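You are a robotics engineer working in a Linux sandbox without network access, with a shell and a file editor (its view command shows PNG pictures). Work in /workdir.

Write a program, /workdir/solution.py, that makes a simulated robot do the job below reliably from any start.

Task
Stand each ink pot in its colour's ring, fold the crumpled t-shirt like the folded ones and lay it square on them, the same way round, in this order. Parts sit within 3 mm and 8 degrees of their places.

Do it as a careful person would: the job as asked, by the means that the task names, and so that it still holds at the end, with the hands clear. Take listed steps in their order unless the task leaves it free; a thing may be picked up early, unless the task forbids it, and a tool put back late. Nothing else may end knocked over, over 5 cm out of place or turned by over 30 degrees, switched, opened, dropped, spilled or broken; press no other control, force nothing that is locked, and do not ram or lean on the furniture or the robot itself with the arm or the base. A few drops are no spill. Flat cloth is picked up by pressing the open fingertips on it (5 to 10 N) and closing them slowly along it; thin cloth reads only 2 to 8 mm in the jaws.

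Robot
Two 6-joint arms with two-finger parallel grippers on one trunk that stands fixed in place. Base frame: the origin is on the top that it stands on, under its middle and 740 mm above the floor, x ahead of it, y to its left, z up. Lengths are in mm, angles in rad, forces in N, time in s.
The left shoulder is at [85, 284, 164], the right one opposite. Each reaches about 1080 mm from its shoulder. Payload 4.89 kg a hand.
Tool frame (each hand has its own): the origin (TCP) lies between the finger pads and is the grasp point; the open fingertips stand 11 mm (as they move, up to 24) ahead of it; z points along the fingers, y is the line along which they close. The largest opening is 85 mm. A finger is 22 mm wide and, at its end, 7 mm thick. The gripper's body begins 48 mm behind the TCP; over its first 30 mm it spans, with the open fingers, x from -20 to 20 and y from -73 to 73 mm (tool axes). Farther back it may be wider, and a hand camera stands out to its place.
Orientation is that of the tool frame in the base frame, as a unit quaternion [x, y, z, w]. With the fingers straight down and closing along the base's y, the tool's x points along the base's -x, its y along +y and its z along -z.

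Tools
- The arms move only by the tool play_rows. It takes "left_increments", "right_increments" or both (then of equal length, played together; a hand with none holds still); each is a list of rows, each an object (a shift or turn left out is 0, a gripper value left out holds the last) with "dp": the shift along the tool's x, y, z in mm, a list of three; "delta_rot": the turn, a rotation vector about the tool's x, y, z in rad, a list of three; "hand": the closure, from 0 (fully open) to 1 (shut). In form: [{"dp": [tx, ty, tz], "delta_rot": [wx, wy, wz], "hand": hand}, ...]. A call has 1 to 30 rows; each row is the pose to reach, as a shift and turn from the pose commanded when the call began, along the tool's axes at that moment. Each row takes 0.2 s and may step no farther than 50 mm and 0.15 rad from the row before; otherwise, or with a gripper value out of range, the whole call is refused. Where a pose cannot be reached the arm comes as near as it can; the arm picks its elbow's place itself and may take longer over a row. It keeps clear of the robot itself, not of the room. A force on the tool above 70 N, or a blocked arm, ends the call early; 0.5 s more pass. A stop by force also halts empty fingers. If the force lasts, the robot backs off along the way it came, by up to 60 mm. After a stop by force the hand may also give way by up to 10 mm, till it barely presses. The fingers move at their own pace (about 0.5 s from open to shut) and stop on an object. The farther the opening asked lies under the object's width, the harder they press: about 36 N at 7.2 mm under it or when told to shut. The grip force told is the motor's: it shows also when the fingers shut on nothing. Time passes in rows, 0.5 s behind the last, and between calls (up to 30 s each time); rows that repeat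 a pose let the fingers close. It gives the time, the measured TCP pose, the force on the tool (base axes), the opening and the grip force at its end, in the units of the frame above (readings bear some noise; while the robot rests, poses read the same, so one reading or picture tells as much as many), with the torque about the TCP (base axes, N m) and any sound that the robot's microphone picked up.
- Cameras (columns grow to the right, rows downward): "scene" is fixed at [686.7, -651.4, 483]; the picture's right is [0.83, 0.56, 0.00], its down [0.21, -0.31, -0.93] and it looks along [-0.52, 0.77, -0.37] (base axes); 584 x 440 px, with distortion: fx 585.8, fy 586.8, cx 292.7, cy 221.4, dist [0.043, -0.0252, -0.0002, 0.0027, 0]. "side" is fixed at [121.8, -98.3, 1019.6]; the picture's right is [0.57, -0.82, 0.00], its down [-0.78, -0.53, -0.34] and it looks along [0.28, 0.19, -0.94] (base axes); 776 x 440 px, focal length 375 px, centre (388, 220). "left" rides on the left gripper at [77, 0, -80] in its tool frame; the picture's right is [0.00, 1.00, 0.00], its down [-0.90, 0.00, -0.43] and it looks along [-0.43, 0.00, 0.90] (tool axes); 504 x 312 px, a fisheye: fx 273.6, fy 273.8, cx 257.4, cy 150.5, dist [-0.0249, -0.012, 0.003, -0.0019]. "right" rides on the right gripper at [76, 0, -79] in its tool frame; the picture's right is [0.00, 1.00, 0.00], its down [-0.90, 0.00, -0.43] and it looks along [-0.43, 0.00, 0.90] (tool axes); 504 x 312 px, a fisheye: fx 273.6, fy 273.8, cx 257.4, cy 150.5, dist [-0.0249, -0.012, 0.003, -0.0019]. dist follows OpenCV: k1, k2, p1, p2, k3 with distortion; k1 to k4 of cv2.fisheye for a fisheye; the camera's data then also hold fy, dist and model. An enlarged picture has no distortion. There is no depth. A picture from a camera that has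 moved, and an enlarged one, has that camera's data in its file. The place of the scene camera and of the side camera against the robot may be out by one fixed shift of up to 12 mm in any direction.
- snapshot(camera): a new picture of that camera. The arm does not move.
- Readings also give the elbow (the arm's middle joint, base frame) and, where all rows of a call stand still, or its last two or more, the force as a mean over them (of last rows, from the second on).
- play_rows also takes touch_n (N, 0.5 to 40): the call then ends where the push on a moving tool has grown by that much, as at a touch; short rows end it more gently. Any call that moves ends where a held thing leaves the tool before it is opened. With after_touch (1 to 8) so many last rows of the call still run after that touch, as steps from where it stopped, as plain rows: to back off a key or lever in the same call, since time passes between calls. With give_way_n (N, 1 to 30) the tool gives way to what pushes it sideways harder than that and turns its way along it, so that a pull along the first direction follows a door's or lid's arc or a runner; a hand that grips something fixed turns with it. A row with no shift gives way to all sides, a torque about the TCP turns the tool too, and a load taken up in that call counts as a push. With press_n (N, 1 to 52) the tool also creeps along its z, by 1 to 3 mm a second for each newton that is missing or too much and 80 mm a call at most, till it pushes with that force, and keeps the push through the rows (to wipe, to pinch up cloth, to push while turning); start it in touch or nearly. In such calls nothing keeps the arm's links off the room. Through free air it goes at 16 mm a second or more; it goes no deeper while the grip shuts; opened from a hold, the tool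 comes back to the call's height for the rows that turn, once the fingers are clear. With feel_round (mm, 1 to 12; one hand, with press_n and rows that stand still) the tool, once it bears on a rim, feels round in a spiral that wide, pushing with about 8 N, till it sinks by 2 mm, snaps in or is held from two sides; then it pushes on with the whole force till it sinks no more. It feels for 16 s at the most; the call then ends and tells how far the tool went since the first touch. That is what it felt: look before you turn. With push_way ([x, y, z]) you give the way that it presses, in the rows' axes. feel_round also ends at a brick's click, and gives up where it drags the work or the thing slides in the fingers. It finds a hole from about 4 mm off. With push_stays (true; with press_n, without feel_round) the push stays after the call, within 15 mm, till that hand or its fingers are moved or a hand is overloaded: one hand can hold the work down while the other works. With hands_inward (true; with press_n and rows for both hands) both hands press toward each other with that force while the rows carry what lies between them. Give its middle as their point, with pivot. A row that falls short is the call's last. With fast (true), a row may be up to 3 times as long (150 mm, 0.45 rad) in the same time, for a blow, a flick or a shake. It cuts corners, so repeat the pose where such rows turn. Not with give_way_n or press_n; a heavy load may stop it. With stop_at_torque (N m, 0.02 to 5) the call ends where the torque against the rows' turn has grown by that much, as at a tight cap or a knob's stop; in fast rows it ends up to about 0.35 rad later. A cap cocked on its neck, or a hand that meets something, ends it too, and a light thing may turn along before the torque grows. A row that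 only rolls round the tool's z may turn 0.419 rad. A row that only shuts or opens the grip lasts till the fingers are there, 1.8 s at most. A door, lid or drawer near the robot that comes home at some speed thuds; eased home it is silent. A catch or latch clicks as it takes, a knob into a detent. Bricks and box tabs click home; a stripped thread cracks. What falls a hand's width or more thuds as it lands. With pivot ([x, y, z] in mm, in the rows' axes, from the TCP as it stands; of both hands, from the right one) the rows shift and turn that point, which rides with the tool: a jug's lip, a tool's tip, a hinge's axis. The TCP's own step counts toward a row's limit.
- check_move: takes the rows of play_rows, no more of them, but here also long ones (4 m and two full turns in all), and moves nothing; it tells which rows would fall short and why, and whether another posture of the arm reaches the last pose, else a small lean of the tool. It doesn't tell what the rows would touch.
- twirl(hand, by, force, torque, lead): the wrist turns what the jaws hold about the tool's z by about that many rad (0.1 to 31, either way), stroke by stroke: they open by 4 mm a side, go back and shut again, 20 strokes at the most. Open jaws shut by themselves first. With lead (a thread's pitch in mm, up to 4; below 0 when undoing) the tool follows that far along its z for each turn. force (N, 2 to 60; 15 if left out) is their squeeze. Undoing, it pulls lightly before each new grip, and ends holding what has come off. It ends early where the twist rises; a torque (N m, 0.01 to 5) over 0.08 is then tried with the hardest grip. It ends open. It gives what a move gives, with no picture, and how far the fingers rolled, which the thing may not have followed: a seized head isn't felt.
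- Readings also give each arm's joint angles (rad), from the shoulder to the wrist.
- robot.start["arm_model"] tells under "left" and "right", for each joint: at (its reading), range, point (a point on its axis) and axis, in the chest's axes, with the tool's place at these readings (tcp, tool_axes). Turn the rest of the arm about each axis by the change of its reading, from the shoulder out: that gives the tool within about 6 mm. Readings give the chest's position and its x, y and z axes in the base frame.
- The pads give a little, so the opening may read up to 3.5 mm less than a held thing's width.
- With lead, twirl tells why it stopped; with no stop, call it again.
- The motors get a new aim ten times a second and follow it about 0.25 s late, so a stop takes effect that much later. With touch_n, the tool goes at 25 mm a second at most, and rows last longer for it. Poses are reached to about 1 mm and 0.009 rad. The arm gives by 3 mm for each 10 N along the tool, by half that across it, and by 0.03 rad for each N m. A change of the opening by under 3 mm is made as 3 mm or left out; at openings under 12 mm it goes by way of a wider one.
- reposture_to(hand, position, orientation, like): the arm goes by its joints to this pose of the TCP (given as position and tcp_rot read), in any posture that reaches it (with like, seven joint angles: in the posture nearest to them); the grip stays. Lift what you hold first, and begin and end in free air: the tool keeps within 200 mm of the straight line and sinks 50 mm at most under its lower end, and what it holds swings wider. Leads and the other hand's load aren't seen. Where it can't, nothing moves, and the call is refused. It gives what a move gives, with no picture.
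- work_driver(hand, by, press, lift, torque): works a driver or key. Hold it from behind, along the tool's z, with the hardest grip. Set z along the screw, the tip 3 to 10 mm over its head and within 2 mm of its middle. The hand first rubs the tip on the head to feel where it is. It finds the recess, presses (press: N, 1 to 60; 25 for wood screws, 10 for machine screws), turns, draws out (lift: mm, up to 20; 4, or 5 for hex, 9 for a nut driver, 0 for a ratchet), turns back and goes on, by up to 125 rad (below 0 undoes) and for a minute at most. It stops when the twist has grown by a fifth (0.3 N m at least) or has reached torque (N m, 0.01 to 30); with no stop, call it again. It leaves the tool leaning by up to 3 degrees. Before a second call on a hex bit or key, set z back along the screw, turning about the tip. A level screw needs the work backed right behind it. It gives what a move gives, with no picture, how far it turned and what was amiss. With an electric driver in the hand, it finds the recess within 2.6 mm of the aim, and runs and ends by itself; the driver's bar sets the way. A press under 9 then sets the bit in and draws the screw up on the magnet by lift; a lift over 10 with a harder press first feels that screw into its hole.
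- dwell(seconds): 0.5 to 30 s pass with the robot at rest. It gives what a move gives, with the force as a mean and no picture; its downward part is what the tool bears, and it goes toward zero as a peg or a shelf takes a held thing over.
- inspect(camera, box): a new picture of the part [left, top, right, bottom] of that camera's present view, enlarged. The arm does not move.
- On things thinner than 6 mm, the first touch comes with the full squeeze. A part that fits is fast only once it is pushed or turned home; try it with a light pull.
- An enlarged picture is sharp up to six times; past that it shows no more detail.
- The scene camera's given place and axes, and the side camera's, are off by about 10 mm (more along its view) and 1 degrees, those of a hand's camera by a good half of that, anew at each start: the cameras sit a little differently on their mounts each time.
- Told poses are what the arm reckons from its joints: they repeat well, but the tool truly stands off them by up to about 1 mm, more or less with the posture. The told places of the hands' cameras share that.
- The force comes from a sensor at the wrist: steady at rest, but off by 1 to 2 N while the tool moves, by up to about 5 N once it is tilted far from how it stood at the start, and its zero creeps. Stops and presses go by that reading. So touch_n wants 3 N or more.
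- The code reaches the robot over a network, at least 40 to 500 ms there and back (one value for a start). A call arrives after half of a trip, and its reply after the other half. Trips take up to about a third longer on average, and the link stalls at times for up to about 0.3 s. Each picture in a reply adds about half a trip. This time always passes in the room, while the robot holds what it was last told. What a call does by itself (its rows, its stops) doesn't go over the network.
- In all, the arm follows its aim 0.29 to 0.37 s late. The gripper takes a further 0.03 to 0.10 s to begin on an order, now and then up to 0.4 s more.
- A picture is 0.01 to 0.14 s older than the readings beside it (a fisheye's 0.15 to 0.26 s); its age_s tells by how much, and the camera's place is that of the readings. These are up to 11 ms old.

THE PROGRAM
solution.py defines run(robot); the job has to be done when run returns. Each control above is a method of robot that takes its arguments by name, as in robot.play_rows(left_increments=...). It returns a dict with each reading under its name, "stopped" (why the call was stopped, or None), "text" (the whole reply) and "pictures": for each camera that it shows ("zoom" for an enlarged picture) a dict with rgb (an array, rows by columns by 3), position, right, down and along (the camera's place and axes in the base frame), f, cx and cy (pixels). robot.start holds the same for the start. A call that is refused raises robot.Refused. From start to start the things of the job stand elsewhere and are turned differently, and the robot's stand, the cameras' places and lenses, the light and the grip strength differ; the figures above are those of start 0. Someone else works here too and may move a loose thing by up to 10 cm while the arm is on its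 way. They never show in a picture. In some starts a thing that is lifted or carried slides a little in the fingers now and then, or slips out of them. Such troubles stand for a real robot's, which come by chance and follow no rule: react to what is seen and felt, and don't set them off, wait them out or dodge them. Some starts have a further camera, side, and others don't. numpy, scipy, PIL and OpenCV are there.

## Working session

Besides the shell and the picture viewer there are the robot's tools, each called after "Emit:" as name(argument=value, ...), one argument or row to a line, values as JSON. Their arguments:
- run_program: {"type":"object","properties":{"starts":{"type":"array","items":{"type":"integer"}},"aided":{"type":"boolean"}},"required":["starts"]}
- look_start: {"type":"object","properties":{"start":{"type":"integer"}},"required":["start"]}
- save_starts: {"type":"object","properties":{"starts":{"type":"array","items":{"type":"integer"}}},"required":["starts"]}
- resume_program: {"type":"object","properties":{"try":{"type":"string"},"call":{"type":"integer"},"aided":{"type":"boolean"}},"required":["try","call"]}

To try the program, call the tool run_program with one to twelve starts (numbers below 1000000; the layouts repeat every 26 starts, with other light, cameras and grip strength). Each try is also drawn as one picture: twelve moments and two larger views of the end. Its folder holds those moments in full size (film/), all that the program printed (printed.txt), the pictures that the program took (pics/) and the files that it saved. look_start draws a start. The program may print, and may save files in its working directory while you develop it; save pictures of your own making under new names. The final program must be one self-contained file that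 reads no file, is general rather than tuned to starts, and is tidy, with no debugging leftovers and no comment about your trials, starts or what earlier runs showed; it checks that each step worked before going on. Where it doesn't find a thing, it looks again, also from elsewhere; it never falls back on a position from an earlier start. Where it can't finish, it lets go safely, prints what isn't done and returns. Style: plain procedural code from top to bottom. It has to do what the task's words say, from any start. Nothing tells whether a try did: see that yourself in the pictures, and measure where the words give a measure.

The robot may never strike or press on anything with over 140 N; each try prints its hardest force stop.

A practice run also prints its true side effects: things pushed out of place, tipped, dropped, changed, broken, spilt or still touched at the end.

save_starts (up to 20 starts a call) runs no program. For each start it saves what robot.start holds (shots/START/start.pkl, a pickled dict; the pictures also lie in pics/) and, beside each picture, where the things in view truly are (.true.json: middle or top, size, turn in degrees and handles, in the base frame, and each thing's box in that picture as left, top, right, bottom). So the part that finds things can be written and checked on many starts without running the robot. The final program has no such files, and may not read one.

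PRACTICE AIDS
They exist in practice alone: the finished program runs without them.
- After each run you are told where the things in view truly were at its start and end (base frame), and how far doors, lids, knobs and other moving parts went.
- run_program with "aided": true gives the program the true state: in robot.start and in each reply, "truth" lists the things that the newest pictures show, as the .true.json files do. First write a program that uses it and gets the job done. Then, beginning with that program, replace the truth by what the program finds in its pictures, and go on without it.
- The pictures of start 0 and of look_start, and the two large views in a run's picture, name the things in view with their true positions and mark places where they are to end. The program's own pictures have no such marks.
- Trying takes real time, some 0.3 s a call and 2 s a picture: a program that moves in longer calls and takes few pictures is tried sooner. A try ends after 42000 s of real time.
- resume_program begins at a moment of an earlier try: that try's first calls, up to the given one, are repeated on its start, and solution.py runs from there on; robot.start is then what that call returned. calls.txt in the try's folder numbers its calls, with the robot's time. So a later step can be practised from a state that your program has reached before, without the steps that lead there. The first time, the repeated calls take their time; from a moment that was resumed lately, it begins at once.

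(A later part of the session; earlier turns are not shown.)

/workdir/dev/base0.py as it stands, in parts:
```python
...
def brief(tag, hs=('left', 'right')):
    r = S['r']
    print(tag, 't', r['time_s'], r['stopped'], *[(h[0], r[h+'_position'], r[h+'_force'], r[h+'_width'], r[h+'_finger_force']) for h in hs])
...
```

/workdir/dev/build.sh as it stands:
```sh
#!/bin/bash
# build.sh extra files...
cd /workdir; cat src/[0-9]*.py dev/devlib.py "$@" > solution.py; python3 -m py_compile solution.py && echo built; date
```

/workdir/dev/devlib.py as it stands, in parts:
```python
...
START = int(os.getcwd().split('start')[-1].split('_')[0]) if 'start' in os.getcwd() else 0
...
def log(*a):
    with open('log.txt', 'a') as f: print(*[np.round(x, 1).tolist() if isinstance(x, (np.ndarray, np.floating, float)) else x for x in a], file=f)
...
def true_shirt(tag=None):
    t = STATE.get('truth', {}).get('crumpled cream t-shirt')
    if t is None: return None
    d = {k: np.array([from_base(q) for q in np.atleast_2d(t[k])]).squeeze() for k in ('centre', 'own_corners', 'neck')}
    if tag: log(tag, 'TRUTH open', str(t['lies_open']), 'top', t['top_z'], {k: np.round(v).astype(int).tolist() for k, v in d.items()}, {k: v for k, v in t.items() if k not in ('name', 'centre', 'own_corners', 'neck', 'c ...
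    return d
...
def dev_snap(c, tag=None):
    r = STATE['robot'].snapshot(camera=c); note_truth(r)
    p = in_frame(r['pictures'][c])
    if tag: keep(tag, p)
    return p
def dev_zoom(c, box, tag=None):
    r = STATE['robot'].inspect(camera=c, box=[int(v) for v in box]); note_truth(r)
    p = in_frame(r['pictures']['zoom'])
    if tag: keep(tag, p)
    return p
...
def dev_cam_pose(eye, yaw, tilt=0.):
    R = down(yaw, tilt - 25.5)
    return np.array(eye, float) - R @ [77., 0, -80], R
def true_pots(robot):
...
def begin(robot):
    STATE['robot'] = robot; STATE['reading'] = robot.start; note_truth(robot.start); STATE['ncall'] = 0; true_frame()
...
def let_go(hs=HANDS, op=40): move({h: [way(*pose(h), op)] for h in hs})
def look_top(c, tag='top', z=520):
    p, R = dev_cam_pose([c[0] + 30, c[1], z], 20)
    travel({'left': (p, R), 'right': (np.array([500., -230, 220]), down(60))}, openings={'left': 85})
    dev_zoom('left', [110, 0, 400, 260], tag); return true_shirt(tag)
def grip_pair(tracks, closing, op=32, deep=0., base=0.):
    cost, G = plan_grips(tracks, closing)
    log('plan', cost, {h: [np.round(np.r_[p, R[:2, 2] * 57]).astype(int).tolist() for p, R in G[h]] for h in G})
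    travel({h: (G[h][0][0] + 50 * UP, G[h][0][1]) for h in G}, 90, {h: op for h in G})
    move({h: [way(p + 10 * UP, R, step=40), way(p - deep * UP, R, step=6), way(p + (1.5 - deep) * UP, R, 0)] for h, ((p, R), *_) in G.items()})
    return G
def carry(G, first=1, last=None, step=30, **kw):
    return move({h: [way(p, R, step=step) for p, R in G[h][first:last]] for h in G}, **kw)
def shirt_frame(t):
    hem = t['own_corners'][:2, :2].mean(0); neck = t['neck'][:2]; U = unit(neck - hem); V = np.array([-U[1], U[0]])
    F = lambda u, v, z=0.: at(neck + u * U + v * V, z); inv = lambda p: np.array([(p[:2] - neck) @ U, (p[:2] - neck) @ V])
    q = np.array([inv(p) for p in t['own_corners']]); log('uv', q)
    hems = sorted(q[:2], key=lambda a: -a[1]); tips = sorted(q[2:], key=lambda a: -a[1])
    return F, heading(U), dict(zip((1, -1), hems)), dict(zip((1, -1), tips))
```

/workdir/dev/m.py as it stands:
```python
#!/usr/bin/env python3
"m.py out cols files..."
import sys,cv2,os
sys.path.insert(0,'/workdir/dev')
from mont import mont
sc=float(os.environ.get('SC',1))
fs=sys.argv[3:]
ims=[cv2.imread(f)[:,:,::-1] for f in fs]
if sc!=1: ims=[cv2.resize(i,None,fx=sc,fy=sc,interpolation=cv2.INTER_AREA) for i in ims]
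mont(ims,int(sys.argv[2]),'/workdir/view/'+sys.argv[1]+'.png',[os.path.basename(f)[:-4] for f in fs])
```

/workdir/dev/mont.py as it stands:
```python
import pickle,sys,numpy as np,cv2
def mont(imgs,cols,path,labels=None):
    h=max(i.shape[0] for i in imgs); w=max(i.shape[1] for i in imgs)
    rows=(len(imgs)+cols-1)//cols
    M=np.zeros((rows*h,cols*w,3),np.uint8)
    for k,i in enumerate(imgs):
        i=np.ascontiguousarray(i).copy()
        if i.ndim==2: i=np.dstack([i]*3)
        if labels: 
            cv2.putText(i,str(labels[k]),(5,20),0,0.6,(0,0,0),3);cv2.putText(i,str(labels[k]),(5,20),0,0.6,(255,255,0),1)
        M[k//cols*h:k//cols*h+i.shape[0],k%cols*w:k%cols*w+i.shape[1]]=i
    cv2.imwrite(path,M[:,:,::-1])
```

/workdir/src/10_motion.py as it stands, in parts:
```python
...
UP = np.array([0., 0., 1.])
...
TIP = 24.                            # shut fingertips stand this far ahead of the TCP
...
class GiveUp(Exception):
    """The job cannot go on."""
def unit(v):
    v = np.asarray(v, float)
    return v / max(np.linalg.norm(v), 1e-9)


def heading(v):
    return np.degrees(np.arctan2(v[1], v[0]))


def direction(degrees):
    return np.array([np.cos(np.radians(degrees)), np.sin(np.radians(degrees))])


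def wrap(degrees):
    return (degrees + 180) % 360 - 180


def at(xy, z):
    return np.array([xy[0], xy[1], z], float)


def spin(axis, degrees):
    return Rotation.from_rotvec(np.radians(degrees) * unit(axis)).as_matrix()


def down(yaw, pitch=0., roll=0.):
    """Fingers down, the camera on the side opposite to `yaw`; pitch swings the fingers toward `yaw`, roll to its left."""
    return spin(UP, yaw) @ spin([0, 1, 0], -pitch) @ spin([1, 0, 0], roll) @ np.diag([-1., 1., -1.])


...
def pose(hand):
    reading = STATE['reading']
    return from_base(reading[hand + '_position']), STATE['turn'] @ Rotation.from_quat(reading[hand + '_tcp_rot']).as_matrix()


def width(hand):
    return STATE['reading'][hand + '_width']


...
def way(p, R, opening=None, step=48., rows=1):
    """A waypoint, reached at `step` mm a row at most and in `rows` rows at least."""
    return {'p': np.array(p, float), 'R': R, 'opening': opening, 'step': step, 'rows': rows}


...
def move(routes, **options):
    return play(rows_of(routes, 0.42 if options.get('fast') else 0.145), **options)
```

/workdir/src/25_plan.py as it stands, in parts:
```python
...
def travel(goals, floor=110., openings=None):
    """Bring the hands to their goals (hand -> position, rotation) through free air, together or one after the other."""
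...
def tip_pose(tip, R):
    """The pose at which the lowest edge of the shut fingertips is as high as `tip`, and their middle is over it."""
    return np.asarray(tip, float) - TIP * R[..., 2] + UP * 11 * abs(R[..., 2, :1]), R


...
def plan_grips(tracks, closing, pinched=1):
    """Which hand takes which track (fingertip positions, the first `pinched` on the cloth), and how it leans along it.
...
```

View /workdir/view/a.png

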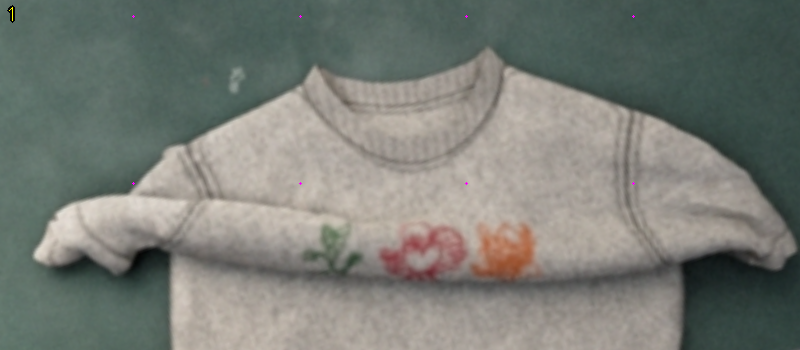

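```bash
cd /workdir; cat > dev/strip.py <<'E'
"""2-D strip stand-in: node 0 = neck, last = hem; one node follows the fingertips."""
import numpy as np
DS=11.; N=39
def sim(rows, hinge, Lg, tau, drag, lin, mu, dt=0.002, settle=0.7, frames=False):
    """rows: list of arrays (n,2) of tip x,z incl. start; per-batch params arrays."""
    B=len(rows); P=lambda v: np.broadcast_to(np.asarray(v,float),(B,)).copy()
    hinge=P(hinge).astype(int); Lg,tau,drag,lin,mu=map(P,(Lg,tau,drag,lin,mu))
    n=max(map(len,rows)); W=np.array([np.vstack([r,np.repeat(r[-1:],n-len(r),0)]) for r in map(np.array,rows)],float)
    i=np.arange(N)[None]-hinge[:,None]; side=np.where(hinge>N//2,-1,1)[:,None]
    X=np.stack([W[:,0,:1]+side*np.sign(i)*np.minimum(abs(i),2)*6., W[:,0,1:]-np.maximum(abs(i)-.6,0)*DS],-1); V=0*X
    w=(i!=0).astype(float); K=9810*Lg**3/DS**4; a=W[:,0].copy(); b=a.copy(); ar=np.arange(B); pre=0.7; out=[]
    I,J=np.triu_indices(N,3); pairs=None
    for s in range(int((pre+.2*(n-1)+settle)/dt)):
        t=s*dt-pre; k=min(max(np.floor(t/.1+1)*.5,0),n-1); k0=int(min(k,n-2)); aim=W[:,k0]+(k-k0)*(W[:,k0+1]-W[:,k0])
        a+=(aim-a)*(dt/tau)[:,None]; b+=(a-b)*(dt/tau)[:,None]
        C=X[:,:-2]-2*X[:,1:-1]+X[:,2:]; F=np.zeros_like(X); F[:,:-2]-=C; F[:,1:-1]+=2*C; F[:,2:]-=C
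        F*=K[:,None,None]; F[...,1]-=9810
        T=np.gradient(X,axis=1); T/=np.linalg.norm(T,axis=2,keepdims=True); Nn=T[...,::-1]*[1,-1]; vn=(V*Nn).sum(2)
        F-=Nn*(vn*(abs(vn)*drag[:,None]/1000))[...,None]+V*(lin[:,None,None]+(12 if t<-.1 else 0))
        V=V+dt*F; V[:,1:-1]+=.02*(V[:,:-2]-2*V[:,1:-1]+V[:,2:]); Y=X+dt*V; Y[ar,hinge]=b
        if s%8==0:
            d=np.linalg.norm(Y[:,I]-Y[:,J],axis=2); bb,pp=np.nonzero(d<22); pairs=bb,I[pp],J[pp]
        bb,ii,jj=pairs; d=Y[bb,ii]-Y[bb,jj]; L=np.linalg.norm(d,axis=1)+1e-6; c=(np.maximum(9.5-L,0)/L*.3)[:,None]*d
        np.add.at(Y,(bb,ii),c*w[bb,ii,None]); np.add.at(Y,(bb,jj),-c*w[bb,jj,None])
        for it in range(3):
            for o in (0,1):
                p,q=slice(o,N-1,2),slice(o+1,N,2); d=Y[:,q]-Y[:,p]; L=np.linalg.norm(d,axis=2); c=((L-DS)/L/(w[:,p]+w[:,q]))[...,None]*d
                Y[:,p]+=c*w[:,p,None]; Y[:,q]-=c*w[:,q,None]
        pen=np.maximum(2-Y[...,1],0)*w; Y[...,1]+=pen; dx=Y[...,0]-X[...,0]; Y[...,0]-=np.clip(dx,-mu[:,None]*pen,mu[:,None]*pen)
        V=(Y-X)/dt; X=Y
        if frames and t>=0 and s%50==0: out.append(X.copy())
    return (X,out) if frames else X
def slow(pts,step=48):
    r=[np.array(pts[0][:2],float)]
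    for p in pts[1:]:
        st=p[2] if len(p)>2 else step; p=np.array(p[:2],float); a=r[-1]; n=int(np.ceil(np.linalg.norm(p-a)/st)); r+=[a+(p-a)*(k+1)/n for k in range(n)]
    return np.array(r)
T=lambda r: np.array(r,float)-[0,28]
DATA=[ # rows, hinge, neck x, hem x, extra
 (T([(400,400),(480,390),(540,360),(540,290),(440,220),(295,190),(295,60),(310,36)]),12,232,460),
 (T([(400,400),(480,390),(540,360),(540,290),(440,220),(295,190),(300,60),(335,36)]),12,236,460),
 (T([(400,400),(480,390),(540,360),(540,290),(430,210),(300,160),(310,120),(360,65),(390,36)]),12,284,449),
 (T(slow([(400,400),(540,340),(530,290),(400,190),(290,160),(290,140,15),(350,110,30),(410,40,30)])),12,308,445),
 (T([(400,400),(290,390),(175,370),(175,300),(225,215),(285,140),(345,80),(390,45),(410,36)]),12,307,152),
 (np.array([(350,470),(260,455),(165,440),(165,370),(215,285),(285,200),(365,120),(440,55),(490,20),(510,12)],float)-[0,4],5,453,190)]
if __name__=='__main__':
    rng=np.random.default_rng(0); M=120
    mean=np.log([22,.06,2,.8,.6]); sd=np.array([.3,.5,.9,.9,.5])
    for it in range(3):
        Q=np.exp(mean+sd*rng.normal(size=(M,5))); Q[:,0]=np.minimum(Q[:,0],34)
        X=sim([d[0] for d in DATA for q in Q],np.repeat([d[1] for d in DATA],M),*np.tile(Q,(len(DATA),1)).T,settle=.5).reshape(len(DATA),M,N,2)
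        E=np.stack([np.c_[X[k,:,0,0]-d[2],X[k,:,-1,0]-d[3]] for k,d in enumerate(DATA)],1).reshape(M,-1)
        e=np.nan_to_num(abs(E).mean(1),nan=1e3); o=np.argsort(e)[:12]
        for k in o[:4]: print(it,Q[k].round(3),e[k].round(1),E[k].round().astype(int),flush=True)
        mean=np.log(Q[o]).mean(0); sd=np.log(Q[o]).std(0)+.05
E
time python3 dev/strip.py
```

```text
0 [15.485  0.029  3.557  1.577  0.371] 13.1 [ 21  -2  25  -2 -17  14  -1  27 -22  -4   2 -20]
0 [13.927  0.045  2.066  0.259  0.831] 17.6 [  6  14   1  14 -19  22  -5  45 -25 -31   3 -26]
0 [12.277  0.031  5.319  0.764  0.521] 19.2 [ 42  12  34  12  -7  33  -3  34 -23  -6   2 -23]
0 [14.983  0.042  3.498  0.106  0.728] 21.9 [ 25  23  20  23   0  40  -6  42 -25 -31   3 -26]
1 [14.837  0.029  1.608  1.978  0.417] 12.6 [  0  -4  -2  -4 -14  19  -7  29 -23 -28   2 -19]
1 [12.764  0.021  1.14   3.322  0.542] 13.4 [  4  14   4  15  -5  32  -4  33 -23  -6   2 -20]
1 [15.846  0.031  4.483  0.571  0.362] 13.7 [ 26  -6  22  -6 -18  11  -4  25 -22  -4   2 -19]
1 [13.719  0.039  2.199  0.719  0.419] 14.4 [  6 -13  -3 -14 -19   9  -7  29 -23 -27   2 -21]
2 [10.143  0.028  1.95   2.641  0.378] 10.6 [ 23   2  30   1 -12  -1  -8   2 -22  -4   2 -19]
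2 [16.384  0.025  3.923  0.976  0.532] 12.0 [  8   2   3   3   2  34  -4  33 -29  -5   2 -20]
2 [10.468  0.036  3.408  0.397  0.519] 12.5 [ 13  -1  14  -2  -8  23  -4  33 -23  -6   3 -21]
2 [12.713  0.045  2.992  0.979  0.338] 13.0 [ 16   6  14   7 -16  11  -8  18 -29  -7   2 -21]
real	2m17.861s
user	2m2.160s
sys	0m4.316s
```

```bash
cd /workdir; cat > dev/opt1.py <<'E'
import sys; sys.path.insert(0,'/workdir/dev')
from strip import *
import cv2
ENS=np.array([[15,.03,3.5,1.5,.4],[13,.045,2,.7,.7],[17,.06,2.5,.6,.5]])
def limit(r):
    r=r.copy(); r[:,1]=np.maximum(r[:,1],8)
    for k in range(1,len(r)):
        d=r[k]-r[k-1]; L=np.linalg.norm(d); r[k]=r[k-1]+d*min(1,146/max(L,1e-6))
    return r
mode=sys.argv[1]; rng=np.random.default_rng(1); M=70
if mode=='flap':
    mean=np.array([(500,370),(560,330),(560,260),(470,180),(330,140),(325,30),(345,8)],float); H=[10,11,12]
    def score(X,h,r):
        clean=X[h+3:,0].min()-X[0,0]; flat=X[6,0]-X[0,0]
        return min(clean,110)+2*min(flat-60,0)-3*max(X[:5,1].max()-5,0)-max(r[:,0].max()-r[:,0].min()-260,0)*.5-3*max(r[-1,1]-12,0)
else:
    mean=np.array([(300,470),(170,460),(165,440),(215,345),(300,245),(385,160),(460,85),(520,35),(550,8)],float); H=[2,2,3]
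    def score(X,h,r):
        return -2*max(DS*(N-1-h)-(X[h,0]-X[-1,0])-6,0)+.4*min(r[:,0].min()-r[-1,0]+DS*(N-1-h),70)-3*max(r[-1,1]-12,0)
sd=0*mean+25
for it in range(9):
    R=[limit(m) for m in mean+sd*rng.normal(size=(M,)+mean.shape)]; R[0]=limit(mean)
    X=sim([r for r in R for e in ENS],np.tile(H,M),*np.tile(ENS,(M,1)).T,settle=.5).reshape(M,3,N,2)
    S=np.array([[score(X[m,e],H[e],R[m]) for e in range(3)] for m in range(M)]); s=.5*S.min(1)+.5*S.mean(1); o=np.argsort(-s)[:10]
    print(it,S[0].round(),S[o[0]].round(),flush=True)
    E=np.array(R)[o]; mean=E.mean(0); sd=.7*E.std(0)+.25*sd+1
r=limit(mean); print(r.round().astype(int).tolist())
X,fr=sim([r]*3,H,*ENS.T,frames=True); print(X[:,[0,-1],0].round().tolist(),[round(score(X[e],H[e],r)) for e in range(3)])
im=np.full((260,1050,3),255,np.uint8)
for e in range(3):
    for k,f in enumerate(fr+[X]): cv2.polylines(im,[np.c_[e*350+f[e,:,0]/2,250-f[e,:,1]/2].astype(np.int32)],False,(0,0,255) if k==len(fr) else (200-8*k,200-8*k,0),1)
cv2.imwrite(f'/workdir/view/{mode}.png',im)
E
export OMP_NUM_THREADS=1; python3 dev/opt1.py flap > /tmp/o1 & python3 dev/opt1.py lay > /tmp/o2; wait; cat /tmp/o1 /tmp/o2; python3 dev/m.py a 1 view/flap.png view/lay.png
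```

```text
0 [ -87. -157. -210.] [85. 61. 78.]
1 [  6.  67. -75.] [56. 64. 66.]
2 [56. 54. 75.] [56. 54. 75.]
3 [71. 29. 76.] [64. 63. 87.]
4 [ 8. 48. 86.] [96. 62. 91.]
5 [26. 29. 75.] [73. 76. 97.]
6 [80. 77. 70.] [79. 69. 95.]
7 [24. 34. 71.] [ 97.  76. 110.]
8 [51. 31. 92.] [104.  73. 101.]
[[488, 370], [513, 294], [605, 279], [505, 205], [369, 186], [375, 53], [354, 10]]
[[251.0, 544.0], [293.0, 546.0], [254.0, 538.0]] [84, 35, 87]
0 [-30. -23.   0.] [-16.  16.  11.]
1 [-30. -19.   2.] [16. 16. 12.]
2 [13. 13.  9.] [24. 24. 20.]
3 [16. 16. 11.] [23. 23. 19.]
4 [20. 20. 16.] [28. 28. 25.]
5 [25. 25. 20.] [28. 28. 26.]
6 [28. 28. 25.] [28. 28. 26.]
7 [28. 28. 25.] [28. 28. 27.]
8 [28. 28. 27.] [28. 28. 28.]
[[310, 494], [196, 444], [198, 457], [220, 388], [288, 290], [367, 184], [459, 82], [492, 18], [507, 9]]
[[528.0, 108.0], [485.0, 106.0], [474.0, 119.0]] [28, 28, 28]
```

View /workdir/view/a.png

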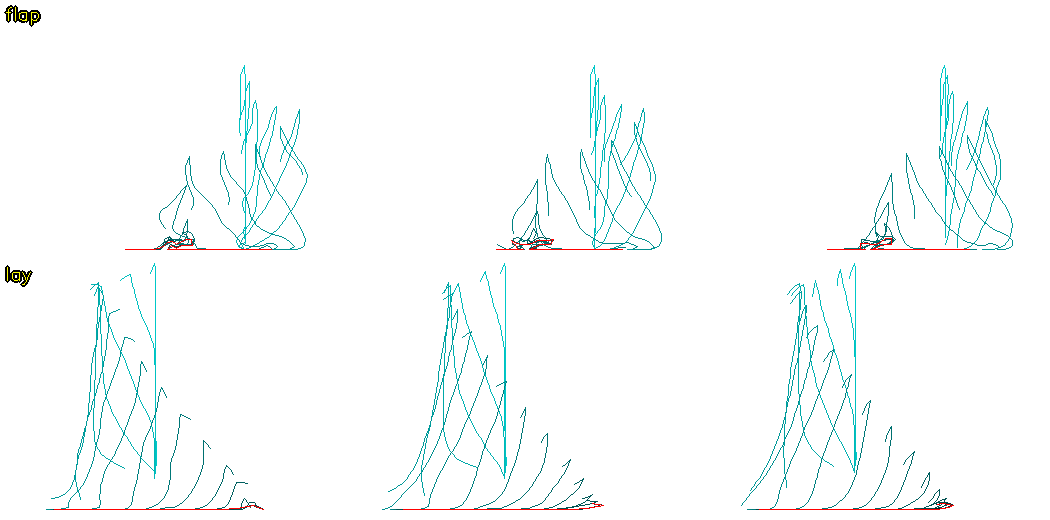

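```bash
cd /workdir
python3 - <<'E'
s=open('/workdir/dev/devlib.py').read()
a=s.index('def grip_pair'); b=s.index('def carry')
s=s[:a]+'''def grip_pair(tracks, closing, op=32, deep=0., inward=None):
    tracks = np.array(tracks, float); tracks[..., 2] = np.maximum(tracks[..., 2], 0)
    cost, G = plan_grips(tracks, closing)
    log('plan', cost, {h: [np.round(np.r_[p, R[:2, 2] * 57]).astype(int).tolist() for p, R in G[h][:1] + G[h][-1:]] for h in G})
    travel({h: (G[h][0][0] + 50 * UP, G[h][0][1]) for h in G}, 90, {h: op for h in G})
    todo = list(G)
    for attempt in range(3):
        S = {h: G[h][0] for h in todo}
        move({h: [way(p + 10 * UP, R, op + 6 * attempt, step=40), way(p - (deep + attempt) * UP, R, step=6), way(p + (1.5 - deep - attempt) * UP, R, 0)] for h, (p, R) in S.items()})
        todo = [h for h in G if width(h) < 1]
        if not todo: return G
        move({h: [way(pose(h)[0] + 25 * UP, pose(h)[1], op + 6)] for h in todo})
    for h in G: dev_zoom(h, [120, 20, 400, 230], 'miss')
    raise GiveUp('missed')
'''+s[b:]
open('/workdir/dev/devlib.py','w').write(s)
E
cat > dev/x2.py <<'E'
def run(robot):
    try: chain(robot)
    except GiveUp as e: log('GAVE UP', str(e))
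def chain(robot):
    begin(robot); v = START // 26 % 4; FAKE = os.environ.get('V'); log('VARIANT', v)
    if not FAKE: true_pots(robot)
    move({'left': [way(*dev_cam_pose([400, 260, 450], 30))], 'right': [way([450, -120, 200], down(45))]})
    dev_snap('left', 'heap'); t = true_shirt('heap')
    a = heading(t['own_corners'][3] - t['own_corners'][2]) + 65.2
    f = lambda q: at(t['centre'][:2] + spin(UP, a)[:2, :2] @ (np.array(q, float) - [307, 216]), 1)
    yc = 170
    O = [(440, 370), (465, 295), (555, 280), (455, 205), (320, 186), (325, 53), (312, 10)] if v != 2 else [(480, 362), (560, 320), (560, 250), (450, 175), (310, 140), (312, 30), (340, 8)]
    path = [(390, 150), (370, 372)] + O
    first = [f((303, 320)), f((378, 120) if v != 3 else (356, 128))]
    G = grip_pair([[p, p + 45 * UP] + [[x, yc + s * (180 if k == 0 else 205), z] for k, (x, z) in enumerate(path)] for s, p in zip((1, -1), first)], [a + 115, a + (80 if v != 3 else 100)], 48, 1)
    def settle(G, n):
        for h in G:
            yaw = 0 if abs(wrap(heading(-G[h][0][1][:, 0]))) < 90 else 180
            for k in range(n, len(G[h])): p, R = G[h][k]; G[h][k] = tip_pose(p + TIP * R[:, 2], down(yaw))
    settle(G, 2)
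    carry(G, 1, 4, 48); carry(G, 4, None, 149, fast=True); let_go(op=45)
    t = look_top((350, 170))
    if not FAKE:
        hem = t['own_corners'][:2, :2]; V = unit(hem[np.argmax(hem[:, 1])] - hem[np.argmin(hem[:, 1])]); V = unit(V + direction(86)); U = np.array([V[1], -V[0]]); neck = t['neck'][:2]
    else: neck, U, V = np.array([232., 165]), np.array([1., 0]), np.array([0., 1])
    yc = 145; half = (100, 85, 100, 118)[v]; edge = (half - 58) * 0.42
    path = [(280, 120)] + [(x + 25, z) for x, z in [[310, 494], [196, 452], [198, 457], [220, 388], [288, 290], [367, 184], [459, 82], [492, 22], [507, 9]]]
    a = heading(U)
    G = grip_pair([[at(neck + (edge + (12 if v == 1 else 14)) * U + s * half * V, 0)] + [[x, yc + s * half, z] for x, z in path] for s in (1, -1)], [a + 65, a - 65] if v == 1 else [a, a], 40 if v == 1 else 32)
    carry(G, 1, 3, 48); dev_snap('scene', 'mid'); true_shirt('hang')
    carry(G, 3, None, 149, fast=True); let_go()
    t = look_top((350, yc))
    if FAKE: t = {'own_corners': np.array([[135., 0, 0], [135, 290, 0], [485, 375, 0], [485, -85, 0]]), 'neck': np.array([560., 145, 0])}
    for s in (1, -1):
        F, a, hems, tips = shirt_frame(t)
        tracks = []
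        for u, e in ((hems[s][0] + 18, abs(hems[s][1])), (tips[s][0] - 18, abs(tips[s][1]) - 10)):
            if e < 125: raise GiveUp('not flat')
            r = e - 14 - 92
            tracks.append([F(u, s * (e - 14))] + [F(u, s * (92 + k * r), z * r + 8 + 6 * (k < 0)) for k, z in ((0.6, 0.5), (0, 0.8), (-0.6, 0.5), (-1, 0))])
        G = grip_pair(tracks, [a + 90] * 2, 34)
        carry(G); dev_snap('scene', 'mid'); let_go(op=30)
        t1 = look_top((350, yc))
        if not FAKE:
            d = t1['neck'] - t['neck']; log('neck moved', d)
            keep_ = [k for k in range(4) if s * ((t['own_corners'][k] - t['neck'])[:2] @ direction(a + 90)) < 0]
            new = t['own_corners'] + d
            if s == 1:
                for k in range(4): new[k] = t1['own_corners'][k] if k in keep_ else t['own_corners'][k] + (t1['own_corners'] - t['own_corners'])[k ^ 1]
            else: new = t['own_corners'] + d
            t = {'neck': t1['neck'], 'own_corners': new}
    F, a, hems, tips = shirt_frame(t); L = -(hems[1][0] + hems[-1][0]) / 2; r = L / 2 - 15
    G = grip_pair([[F(-20, s * 68, 2)] + [F(-L / 2 + k * r, s * 68, z * r + 10 + 15 * (k < 0)) for k, z in ((0.7, 0.4), (0, 0.85), (-0.7, 0.45), (-1, 0))] for s in (1, -1)], [a, a], op=42)
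    carry(G, 1, 3, 40); dev_snap('scene', 'mid'); carry(G, 3, None, 40); let_go(op=30)
    look_top((300, yc))
E
dev/build.sh dev/x2.py; V=A python3 dev/fake.py 105 27 53 79; grep '^plan\|fast' /tmp/fake_start53/log.txt | cut -c1-200
```

```text
built
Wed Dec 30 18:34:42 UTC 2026
105 time 72.1
27 time 71.9
53 time 72.1
79 time 72.1
plan 2.9 {'left': [[354, 334, 25, 0, 0], [340, 375, 32, 0, 0]], 'right': [[492, 171, 25, 0, 0], [340, -35, 32, 0, 0]]}
  #6 t=11.1 real=0 rows=7 {'fast': True} l:[340, 375, 32] err=0.0 F=[0.0, 0.0, 0.0] w=4.0 g=0.3 r:[340, -35, 32] err=0.0 F=[0.0, 0.0, 0.0] w=4.0 g=0.1  
plan 6.8 {'left': [[264, 265, 24, 0, 0], [532, 245, 33, 0, 0]], 'right': [[264, 62, 25, 0, 8], [532, 40, 35, 0, 12]]}
  #14 t=24.1 real=1 rows=8 {'fast': True} l:[532, 245, 33] err=0.0 F=[0.0, 0.0, 0.0] w=4.0 g=0.3 r:[532, 40, 35] err=0.0 F=[0.0, 0.0, 0.0] w=4.0 g=0.1  
plan 33.0 {'right': [[166, 276, 26, -30, 0], [153, 198, 38, 0, 0]], 'left': [[477, 351, 26, -23, 0], [472, 131, 38, -11, -19]]}
plan 10.9 {'right': [[153, 14, 24, 0, 0], [153, 92, 38, 0, 0]], 'left': [[474, -61, 26, -16, 0], [472, 167, 40, -12, 0]]}
plan 20.0 {'left': [[540, 213, 26, 0, 0], [150, 218, 51, 0, -12]], 'right': [[540, 64, 28, 0, 30], [150, 67, 51, 0, 24]]}
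```

Emit:
run_program(
  starts=[105,27,53,79],
  aided=true,
)

```text
start 105: the program ran to its end; ended at 214 s after 116 calls; force stops 0; side effects: none; picture: runs/019_start105/film.png
truly, at the start (base frame, mm): red ink pot middle [381.0, 58.0, 25.0], turned 75.0 degrees; orange ink pot middle [442.0, -134.0, 25.0], turned -171.0 degrees; green ink pot middle [552.0, 36.0, 25.0], turned 86.0 degrees; teal ink pot middle [452.0, 34.0, 25.0], turned 47.0 degrees; black ink pot middle [499.0, -10.0, 25.0], turned 166.0 degrees; crumpled cream t-shirt middle [588.0, 244.0, 21.0], its own corners (two of the hem, then the upper outer ends) [[618.0, 215.0, 3.0], [639.0, 226.0, 2.0], [631.0, 330.0, 1.0], [629.0, 113.0, 2.0]], the middle of its top edge [561.0, 202.0, 1.0], 29% lying open; folded cream t-shirt middle [832.0, 532.0, 31.0], turned 46.0 degrees; folded cream t-shirt middle [822.0, 537.0, 10.0], turned 44.0 degrees; ink pot rack middle [284.0, -37.0, 10.0], turned 45.0 degrees
truly, at the end (base frame, mm): red ink pot middle [361.0, -114.0, 30.0], turned 73.0 degrees; orange ink pot middle [323.0, -75.0, 30.0], turned -171.0 degrees; green ink pot middle [284.0, -37.0, 30.0], turned 41.0 degrees; teal ink pot middle [456.0, 15.0, 25.0], turned 74.0 degrees; black ink pot middle [208.0, 40.0, 30.0], turned 147.0 degrees; crumpled cream t-shirt middle [512.0, 173.0, 15.0], its own corners (two of the hem, then the upper outer ends) [[371.0, 184.0, 13.0], [525.0, 308.0, 2.0], [564.0, 319.0, 1.0], [445.0, -34.0, 9.0]], the middle of its top edge [494.0, 188.0, 23.0], 36% lying open; ink pot rack middle [284.0, -37.0, 10.0], turned 45.0 degrees

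start 27: the program ran to its end; ended at 118 s after 63 calls; force stops 0; side effects: none; picture: runs/019_start27/film.png
truly, at the start (base frame, mm): red ink pot middle [381.0, 58.0, 25.0], turned 75.0 degrees; orange ink pot middle [442.0, -134.0, 25.0], turned -171.0 degrees; green ink pot middle [552.0, 36.0, 25.0], turned 86.0 degrees; teal ink pot middle [452.0, 34.0, 25.0], turned 47.0 degrees; black ink pot middle [499.0, -10.0, 25.0], turned 166.0 degrees; crumpled cream t-shirt middle [588.0, 244.0, 21.0], its own corners (two of the hem, then the upper outer ends) [[618.0, 215.0, 3.0], [639.0, 226.0, 2.0], [631.0, 330.0, 1.0], [629.0, 113.0, 2.0]], the middle of its top edge [561.0, 202.0, 1.0], 29% lying open; ink pot rack middle [284.0, -37.0, 10.0], turned 45.0 degrees
truly, at the end (base frame, mm): red ink pot middle [361.0, -113.0, 30.0], turned 74.0 degrees; orange ink pot middle [323.0, -75.0, 30.0], turned -171.0 degrees; green ink pot middle [285.0, -37.0, 30.0], turned 41.0 degrees; teal ink pot middle [246.0, 1.0, 30.0], turned 47.0 degrees; black ink pot middle [208.0, 40.0, 30.0], turned 166.0 degrees; crumpled cream t-shirt middle [558.0, 162.0, 15.0], its own corners (two of the hem, then the upper outer ends) [[435.0, 141.0, 9.0], [570.0, 250.0, 2.0], [651.0, 262.0, 6.0], [467.0, 84.0, 11.0]], the middle of its top edge [524.0, 220.0, 57.0], 45% lying open; ink pot rack middle [284.0, -37.0, 10.0], turned 45.0 degrees

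start 53: the program ran to its end; ended at 105 s after 63 calls; force stops 0; side effects: none; picture: runs/019_start53/film.png
truly, at the start (base frame, mm): red ink pot middle [381.0, 58.0, 25.0], turned 75.0 degrees; orange ink pot middle [442.0, -134.0, 25.0], turned -171.0 degrees; green ink pot middle [552.0, 36.0, 25.0], turned 86.0 degrees; teal ink pot middle [452.0, 34.0, 25.0], turned 47.0 degrees; black ink pot middle [499.0, -10.0, 25.0], turned 166.0 degrees; crumpled cream t-shirt middle [588.0, 244.0, 21.0], its own corners (two of the hem, then the upper outer ends) [[618.0, 215.0, 3.0], [639.0, 226.0, 2.0], [631.0, 330.0, 1.0], [629.0, 113.0, 2.0]], the middle of its top edge [561.0, 202.0, 1.0], 29% lying open; folded cream t-shirt middle [832.0, 532.0, 31.0], turned 46.0 degrees; folded cream t-shirt middle [822.0, 536.0, 10.0], turned 44.0 degrees
truly, at the end (base frame, mm): red ink pot middle [361.0, -114.0, 30.0], turned 75.0 degrees; orange ink pot middle [323.0, -75.0, 30.0], turned -171.0 degrees; green ink pot middle [284.0, -38.0, 30.0], turned 41.0 degrees; teal ink pot middle [246.0, 1.0, 30.0], turned 47.0 degrees; black ink pot middle [207.0, 39.0, 30.0], turned 166.0 degrees; crumpled cream t-shirt middle [586.0, 178.0, 12.0], its own corners (two of the hem, then the upper outer ends) [[455.0, 347.0, 4.0], [544.0, 275.0, 15.0], [722.0, 244.0, 21.0], [485.0, 37.0, 12.0]], the middle of its top edge [598.0, 106.0, 19.0], 56% lying open; ink pot rack middle [284.0, -37.0, 10.0], turned 45.0 degrees

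start 79: the program ran to its end; ended at 91 s after 89 calls; force stops 1, the hardest at 86 N; side effects: none; picture: runs/019_start79/film.png
truly, at the start (base frame, mm): red ink pot middle [381.0, 58.0, 25.0], turned 75.0 degrees; orange ink pot middle [442.0, -134.0, 25.0], turned -171.0 degrees; green ink pot middle [552.0, 36.0, 25.0], turned 86.0 degrees; teal ink pot middle [452.0, 34.0, 25.0], turned 47.0 degrees; black ink pot middle [499.0, -10.0, 25.0], turned 166.0 degrees; crumpled cream t-shirt middle [588.0, 244.0, 21.0], its own corners (two of the hem, then the upper outer ends) [[618.0, 215.0, 3.0], [639.0, 226.0, 2.0], [631.0, 330.0, 1.0], [629.0, 113.0, 2.0]], the middle of its top edge [561.0, 202.0, 1.0], 29% lying open; folded cream t-shirt middle [832.0, 532.0, 31.0], turned 46.0 degrees; folded cream t-shirt middle [822.0, 537.0, 10.0], turned 44.0 degrees; ink pot rack middle [284.0, -37.0, 10.0], turned 45.0 degrees
truly, at the end (base frame, mm): red ink pot middle [381.0, 58.0, 25.0], turned 75.0 degrees; orange ink pot middle [442.0, -134.0, 25.0], turned -171.0 degrees; green ink pot middle [474.0, 92.0, 25.0], turned 92.0 degrees; teal ink pot middle [454.0, 38.0, 25.0], turned 47.0 degrees; black ink pot middle [499.0, -10.0, 25.0], turned 166.0 degrees; crumpled cream t-shirt middle [438.0, 78.0, 23.0], its own corners (two of the hem, then the upper outer ends) [[483.0, 118.0, 23.0], [598.0, 181.0, 8.0], [414.0, 213.0, 1.0], [298.0, 57.0, 9.0]], the middle of its top edge [417.0, -6.0, 4.0], 33% lying open; ink pot rack middle [284.0, -37.0, 10.0], turned 45.0 degrees
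```

```bash
cd /workdir; cat > dev/brief.sh <<'E'
#!/bin/bash
# brief.sh RUN: pinch results, stops and truth lines after the heap
for d in $(ls -d /workdir/runs/$1_* | sort -t t -k3 -n); do echo "== $(basename $d)"; sed -n '/^heap TRUTH/,$p' $d/log.txt | grep -v '^plan\|travel\|^uv\|^heap' | awk '/TRUTH/{sub(/.centre.: \[[^]]*\], /,""); sub(/.own_corners.: /,""); print; next} /^  #/{ if ($0 ~ /rows=[45] / && $0 ~ /w=[0-9]\./ || /stopped/) {gsub(/ err=[0-9.]*/,""); gsub(/real=[0-9]* /,""); print substr($0,1,170)}; next} {print}'; tail -2 $d/log.txt | grep -o 't=[0-9.]* real=[0-9]*' | tail -1; done
E
chmod +x dev/brief.sh; dev/brief.sh 019; for s in 105 27 53 79; do ls runs/019_start$s/my/*top.png | wc -l; done
```

```text
== 019_start27
  #50 t=89.9 rows=5  l:[355, 334, 27] F=[-0.8, -0.9, 6.0] w=4.7 g=32.9 r:[493, 171, 27] F=[0.1, -0.4, 2.1] w=4.7 g=32.8  
top TRUTH open 0.51 top 43.0 {[[479, 22, 3], [475, 331, 8], [294, 389, 6], [325, -41, 11]], 'neck': [270, 176, 2]} {}
  #57 t=106.5 rows=4  l:[293, 262, 32] F=[-1.2, -1.1, 15.8] w=5.1 g=8.2 r:[291, 92, 32] F=[0.2, 2.6, 13.6] w=7.4 g=5.8  
hang TRUTH open 0.23 top 497.0 {[[416, 34, 240], [424, 239, 234], [342, 280, 349], [348, 22, 339]], 'neck': [268, 164, 326]} {}
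top TRUTH open 0.45 top 61.0 {[[358, 56, 9], [376, 229, 2], [425, 295, 6], [421, 39, 11]], 'neck': [365, 175, 57]} {}
GAVE UP not flat
== 019_start53
  #50 t=79.2 rows=5  l:[355, 334, 27] F=[-0.4, -1.6, 5.2] w=5.2 g=24.1 r:[492, 171, 27] F=[0.0, -1.7, 3.3] w=4.8 g=23.7  
top TRUTH open 0.54 top 37.0 {[[489, 23, 2], [489, 332, 3], [340, 379, 6], [347, -46, 1]], 'neck': [257, 173, 2]} {}
  #57 t=94.4 rows=5  l:[292, 273, 30] F=[-0.7, -0.7, 11.3] w=4.8 g=23.2 r:[285, 69, 28] F=[-0.1, -0.8, 4.3] w=2.0 g=23.4  
hang TRUTH open 0.19 top 508.0 {[[302, 214, 174], [320, 236, 278], [330, 309, 401], [369, -9, 370]], 'neck': [304, 145, 471]} {}
top TRUTH open 0.56 top 56.0 {[[226, 216, 4], [340, 228, 15], [488, 332, 21], [467, 18, 12]], 'neck': [498, 147, 19]} {}
GAVE UP not flat
== 019_start79
  #77 t=67.8 rows=12  l:[386, 348, 158] F=[0.5, 0.2, -1.0] w=0.0 g=0.1 r:[397, 4, 161] F=[0.5, 0.4, -0.9] w=1.5 g=21.2 stopped in row 7 (left hand): the held thing left t
top TRUTH open 0.36 top 92.0 {[[446, 67, 28], [446, 200, 8], [292, 92, 2], [308, -80, 8]], 'neck': [444, -67, 4]} {}
  #83 t=80.5 rows=5  l:[487, 50, 40] F=[0.5, 0.5, -0.3] w=31.9 g=0.1 r:[479, -186, 42] F=[0.6, 0.7, 0.5] w=31.7 g=0.1 stopped in row 4 (right hand): the force on the tool
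hang TRUTH open 0.33 top 92.0 {[[408, 74, 23], [445, 200, 8], [292, 92, 1], [320, -100, 9]], 'neck': [449, -60, 4]} {}
top TRUTH open 0.33 top 92.0 {[[408, 74, 23], [445, 200, 8], [292, 92, 1], [320, -100, 9]], 'neck': [449, -60, 4]} {}
GAVE UP not flat
== 019_start105
  #81 t=129.5 rows=4  l:[355, 334, 28] F=[1.0, -0.8, 5.5] w=5.3 g=23.0 r:[493, 171, 27] F=[0.4, -0.8, 2.7] w=5.3 g=23.2  
top TRUTH open 0.47 top 41.0 {[[458, 17, 2], [461, 328, 2], [301, 384, 6], [323, -45, 10]], 'neck': [270, 171, 2]} {}
  #88 t=146.9 rows=5  l:[306, 271, 32] F=[-2.1, -1.1, 18.7] w=8.4 g=12.6 r:[297, 69, 34] F=[2.4, 0.0, 13.9] w=6.8 g=15.0  
hang TRUTH open 0.15 top 504.0 {[[376, 5, 248], [356, 267, 238], [340, 298, 374], [338, -30, 395]], 'neck': [344, 152, 419]} {}
top TRUTH open 0.51 top 42.0 {[[323, -3, 2], [340, 266, 2], [446, 322, 1], [449, -56, 1]], 'neck': [473, 152, 6]} {}
  #96 t=166.8 rows=4  l:[345, 253, 28] F=[0.1, 2.3, 4.6] w=5.9 g=4.9 r:[434, 296, 28] F=[0.4, -0.7, 1.2] w=1.2 g=22.5  
top TRUTH open 0.46 top 50.0 {[[318, -4, 2], [344, 218, 2], [412, 253, 2], [453, -58, 3]], 'neck': [471, 155, 6]} {}
neck moved [-2.1, 3.5, 0.0]
  #103 t=184.8 rows=4  l:[334, 14, 27] F=[0.4, 0.8, 2.9] w=3.7 g=22.5 r:[444, -34, 32] F=[-2.0, -1.4, 12.9] w=66.7 g=2.8  
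top TRUTH open 0.44 top 51.0 {[[307, 58, 16], [342, 220, 2], [412, 253, 1], [468, -68, 3]], 'neck': [470, 154, 6]} {}
neck moved [-1.4, -1.4, 0.0]
  #110 t=204.8 rows=4  l:[440, 218, 32] F=[0.5, 0.6, 10.0] w=7.1 g=9.4 r:[463, 71, 30] F=[0.7, 0.6, 0.9] w=1.6 g=22.2  
  #111 t=206.6 rows=4  l:[384, 212, 81] F=[0.5, 0.1, 0.5] w=6.8 g=8.0 r:[411, 64, 86] F=[0.7, 0.0, -1.0] w=1.6 g=22.7  
top TRUTH open 0.36 top 53.0 {[[282, 41, 13], [303, 238, 2], [323, 273, 1], [489, -60, 9]], 'neck': [366, 131, 23]} {}
t=213.7 real=2149
5
2
2
2
```

```bash
cd /workdir; head -24 runs/019_start79/log.txt | cut -c1-250; grep -B3 -A2 'held thing' runs/019_start79/log.txt | tail -8| cut -c1-330; grep -c 'pot teal' runs/019_start105/log.txt; grep -A8 'pot teal' runs/019_start105/log.txt | head -12 | cut -c1-200; f(){ ls runs/019_start$1/my/*top.png | head -1; ls runs/019_start$1/my/*mid.png | head -1;  ls runs/019_start$1/my/*top.png | sed -n 2p; }; SC=0.7 python3 dev/m.py a 3 $(f 105) $(f 27) $(f 53)
```

```text
VARIANT 3
pot orange left 0 0 50.5 55.5
  #1 t=3.5 real=10 rows=13  l:[525, -70, 145] err=74.2 F=[0.6, 0.4, 0.0] w=55.2 g=0.0  
  #3 t=4.7 real=16 rows=8  l:[525, -69, 145] err=125.2 F=[0.4, 0.1, -0.1] w=55.2 g=0.0  
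  #4 t=6.2 real=21 rows=3  l:[525, -69, 145] err=125.2 F=[0.4, 0.1, -0.1] w=37.2 g=0.0  
  #5 t=7.1 real=25 rows=6  l:[525, -69, 145] err=157.0 F=[0.4, 0.1, -0.2] w=37.2 g=0.0  
held off [32.4, -63.8, -119.8]
  #7 t=8.4 real=31 rows=2  l:[525, -70, 125] err=0.2 F=[0.3, 0.4, -0.1] w=50.4 g=0.0  
pot orange left 0 0 50.5 55.5
  #9 t=10.4 real=42 rows=2  l:[525, -70, 125] err=71.6 F=[0.5, 0.4, 0.3] w=55.2 g=0.1  
  #11 t=11.6 real=47 rows=8  l:[525, -70, 125] err=109.4 F=[0.6, 0.1, 0.1] w=55.2 g=0.0  
  #12 t=12.5 real=51 rows=3  l:[525, -70, 125] err=109.5 F=[0.4, 0.4, 0.1] w=37.2 g=0.2  
  #13 t=13.4 real=54 rows=6  l:[525, -70, 125] err=149.3 F=[0.5, 0.4, 0.1] w=37.2 g=0.1  
held off [32.7, -63.6, -99.8]
  #15 t=14.9 real=61 rows=2  l:[525, -70, 125] err=0.2 F=[0.3, 0.4, 0.0] w=50.4 g=0.1  
pot orange left 0 0 50.5 55.5
  #17 t=16.9 real=68 rows=2  l:[525, -70, 125] err=71.5 F=[0.1, 0.3, 0.0] w=55.2 g=0.0  
  #19 t=18.0 real=74 rows=8  l:[525, -70, 125] err=109.4 F=[0.4, 0.3, 0.2] w=55.2 g=0.1  
  #20 t=19.5 real=79 rows=3  l:[525, -70, 125] err=109.4 F=[0.4, 0.3, 0.0] w=37.2 g=0.0  
  #21 t=20.4 real=82 rows=6  l:[525, -70, 125] err=149.3 F=[0.5, 0.4, 0.2] w=37.2 g=0.2  
held off [32.7, -63.6, -99.8]
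  #23 t=21.8 real=88 rows=2  l:[525, -70, 125] err=0.2 F=[0.3, 0.3, 0.3] w=50.4 g=0.0  
pot orange left 0 0 50.5 55.5
  #25 t=23.7 real=97 rows=2  l:[525, -70, 125] err=71.5 F=[0.4, 0.4, 0.1] w=55.2 g=0.0  
   travel room -12.3
  #75 t=61.7 real=257 rows=10  l:[517, -37, 142] err=410.1 F=[-0.4, -0.3, -0.7] w=50.4 g=0.0 r:[604, -35, 248] err=301.2 F=[0.4, 0.4, -0.6] w=85.1 g=0.0  
  #76 t=65.8 real=394 rows=14  l:[356, 335, 32] err=6.4 F=[3.6, -3.0, 17.2] w=9.9 g=13.4 r:[469, 171, 28] err=2.1 F=[-1.2, 2.9, 6.1] w=2.0 g=21.0  
  #77 t=67.8 real=467 rows=12  l:[386, 348, 158] err=240.5 F=[0.5, 0.2, -1.0] w=0.0 g=0.1 r:[397, 4, 161] err=239.6 F=[0.5, 0.4, -0.9] w=1.5 g=21.2 stopped in row 7 (left hand): the held thing left the tool; the commanded pose is now the  
  #78 t=70.3 real=532 rows=8 {'fast': True} l:[312, 375, 34] err=0.5 F=[-0.1, 0.1, -0.1] w=0.0 g=0.1 r:[312, -36, 34] err=0.6 F=[0.2, 0.2, 1.1] w=1.5 g=20.1  
  #79 t=71.7 real=570 rows=1  l:[312, 375, 34] err=0.3 F=[0.2, -0.4, -0.2] w=45.5 g=0.0 r:[312, -36, 34] err=0.2 F=[-0.1, 0.6, 0.6] w=45.5 g=0.1  
4
pot teal right -180 180 121.0 91.0
  #46 t=83.0 real=345 rows=22  r:[354, -95, 125] err=126.1 F=[0.1, -0.5, 0.2] w=55.5 g=0.0  
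  #48 t=84.7 real=353 rows=18  r:[355, -94, 124] err=149.7 F=[0.1, -0.5, 0.3] w=55.5 g=0.1  
  #49 t=86.6 real=361 rows=12  r:[357, -94, 124] err=148.8 F=[0.1, -0.3, 0.3] w=0.0 g=17.9  
  #50 t=87.8 real=367 rows=18  r:[358, -94, 124] err=100.6 F=[0.1, -0.4, 0.3] w=0.0 g=17.9  
held off [87.8, 86.5, -98.7]
  #52 t=90.2 real=377 rows=13  r:[359, -94, 124] err=1.7 F=[0.0, -0.4, 0.3] w=49.9 g=0.1  
pot teal right -180 180 121.0 91.0
  #54 t=92.4 real=386 rows=12  r:[361, -93, 124] err=120.9 F=[0.2, -0.5, 0.7] w=54.9 g=0.1  
  #56 t=94.2 real=394 rows=18  r:[362, -92, 124] err=144.8 F=[0.5, -0.2, 0.5] w=54.9 g=0.1  
  #57 t=96.1 real=399 rows=12  r:[363, -92, 124] err=143.7 F=[0.1, -0.4, 0.2] w=0.0 g=17.1  
  #58 t=97.2 real=404 rows=18  r:[364, -92, 124] err=104.4 F=[0.4, -0.4, 0.2] w=0.0 g=16.9  
```

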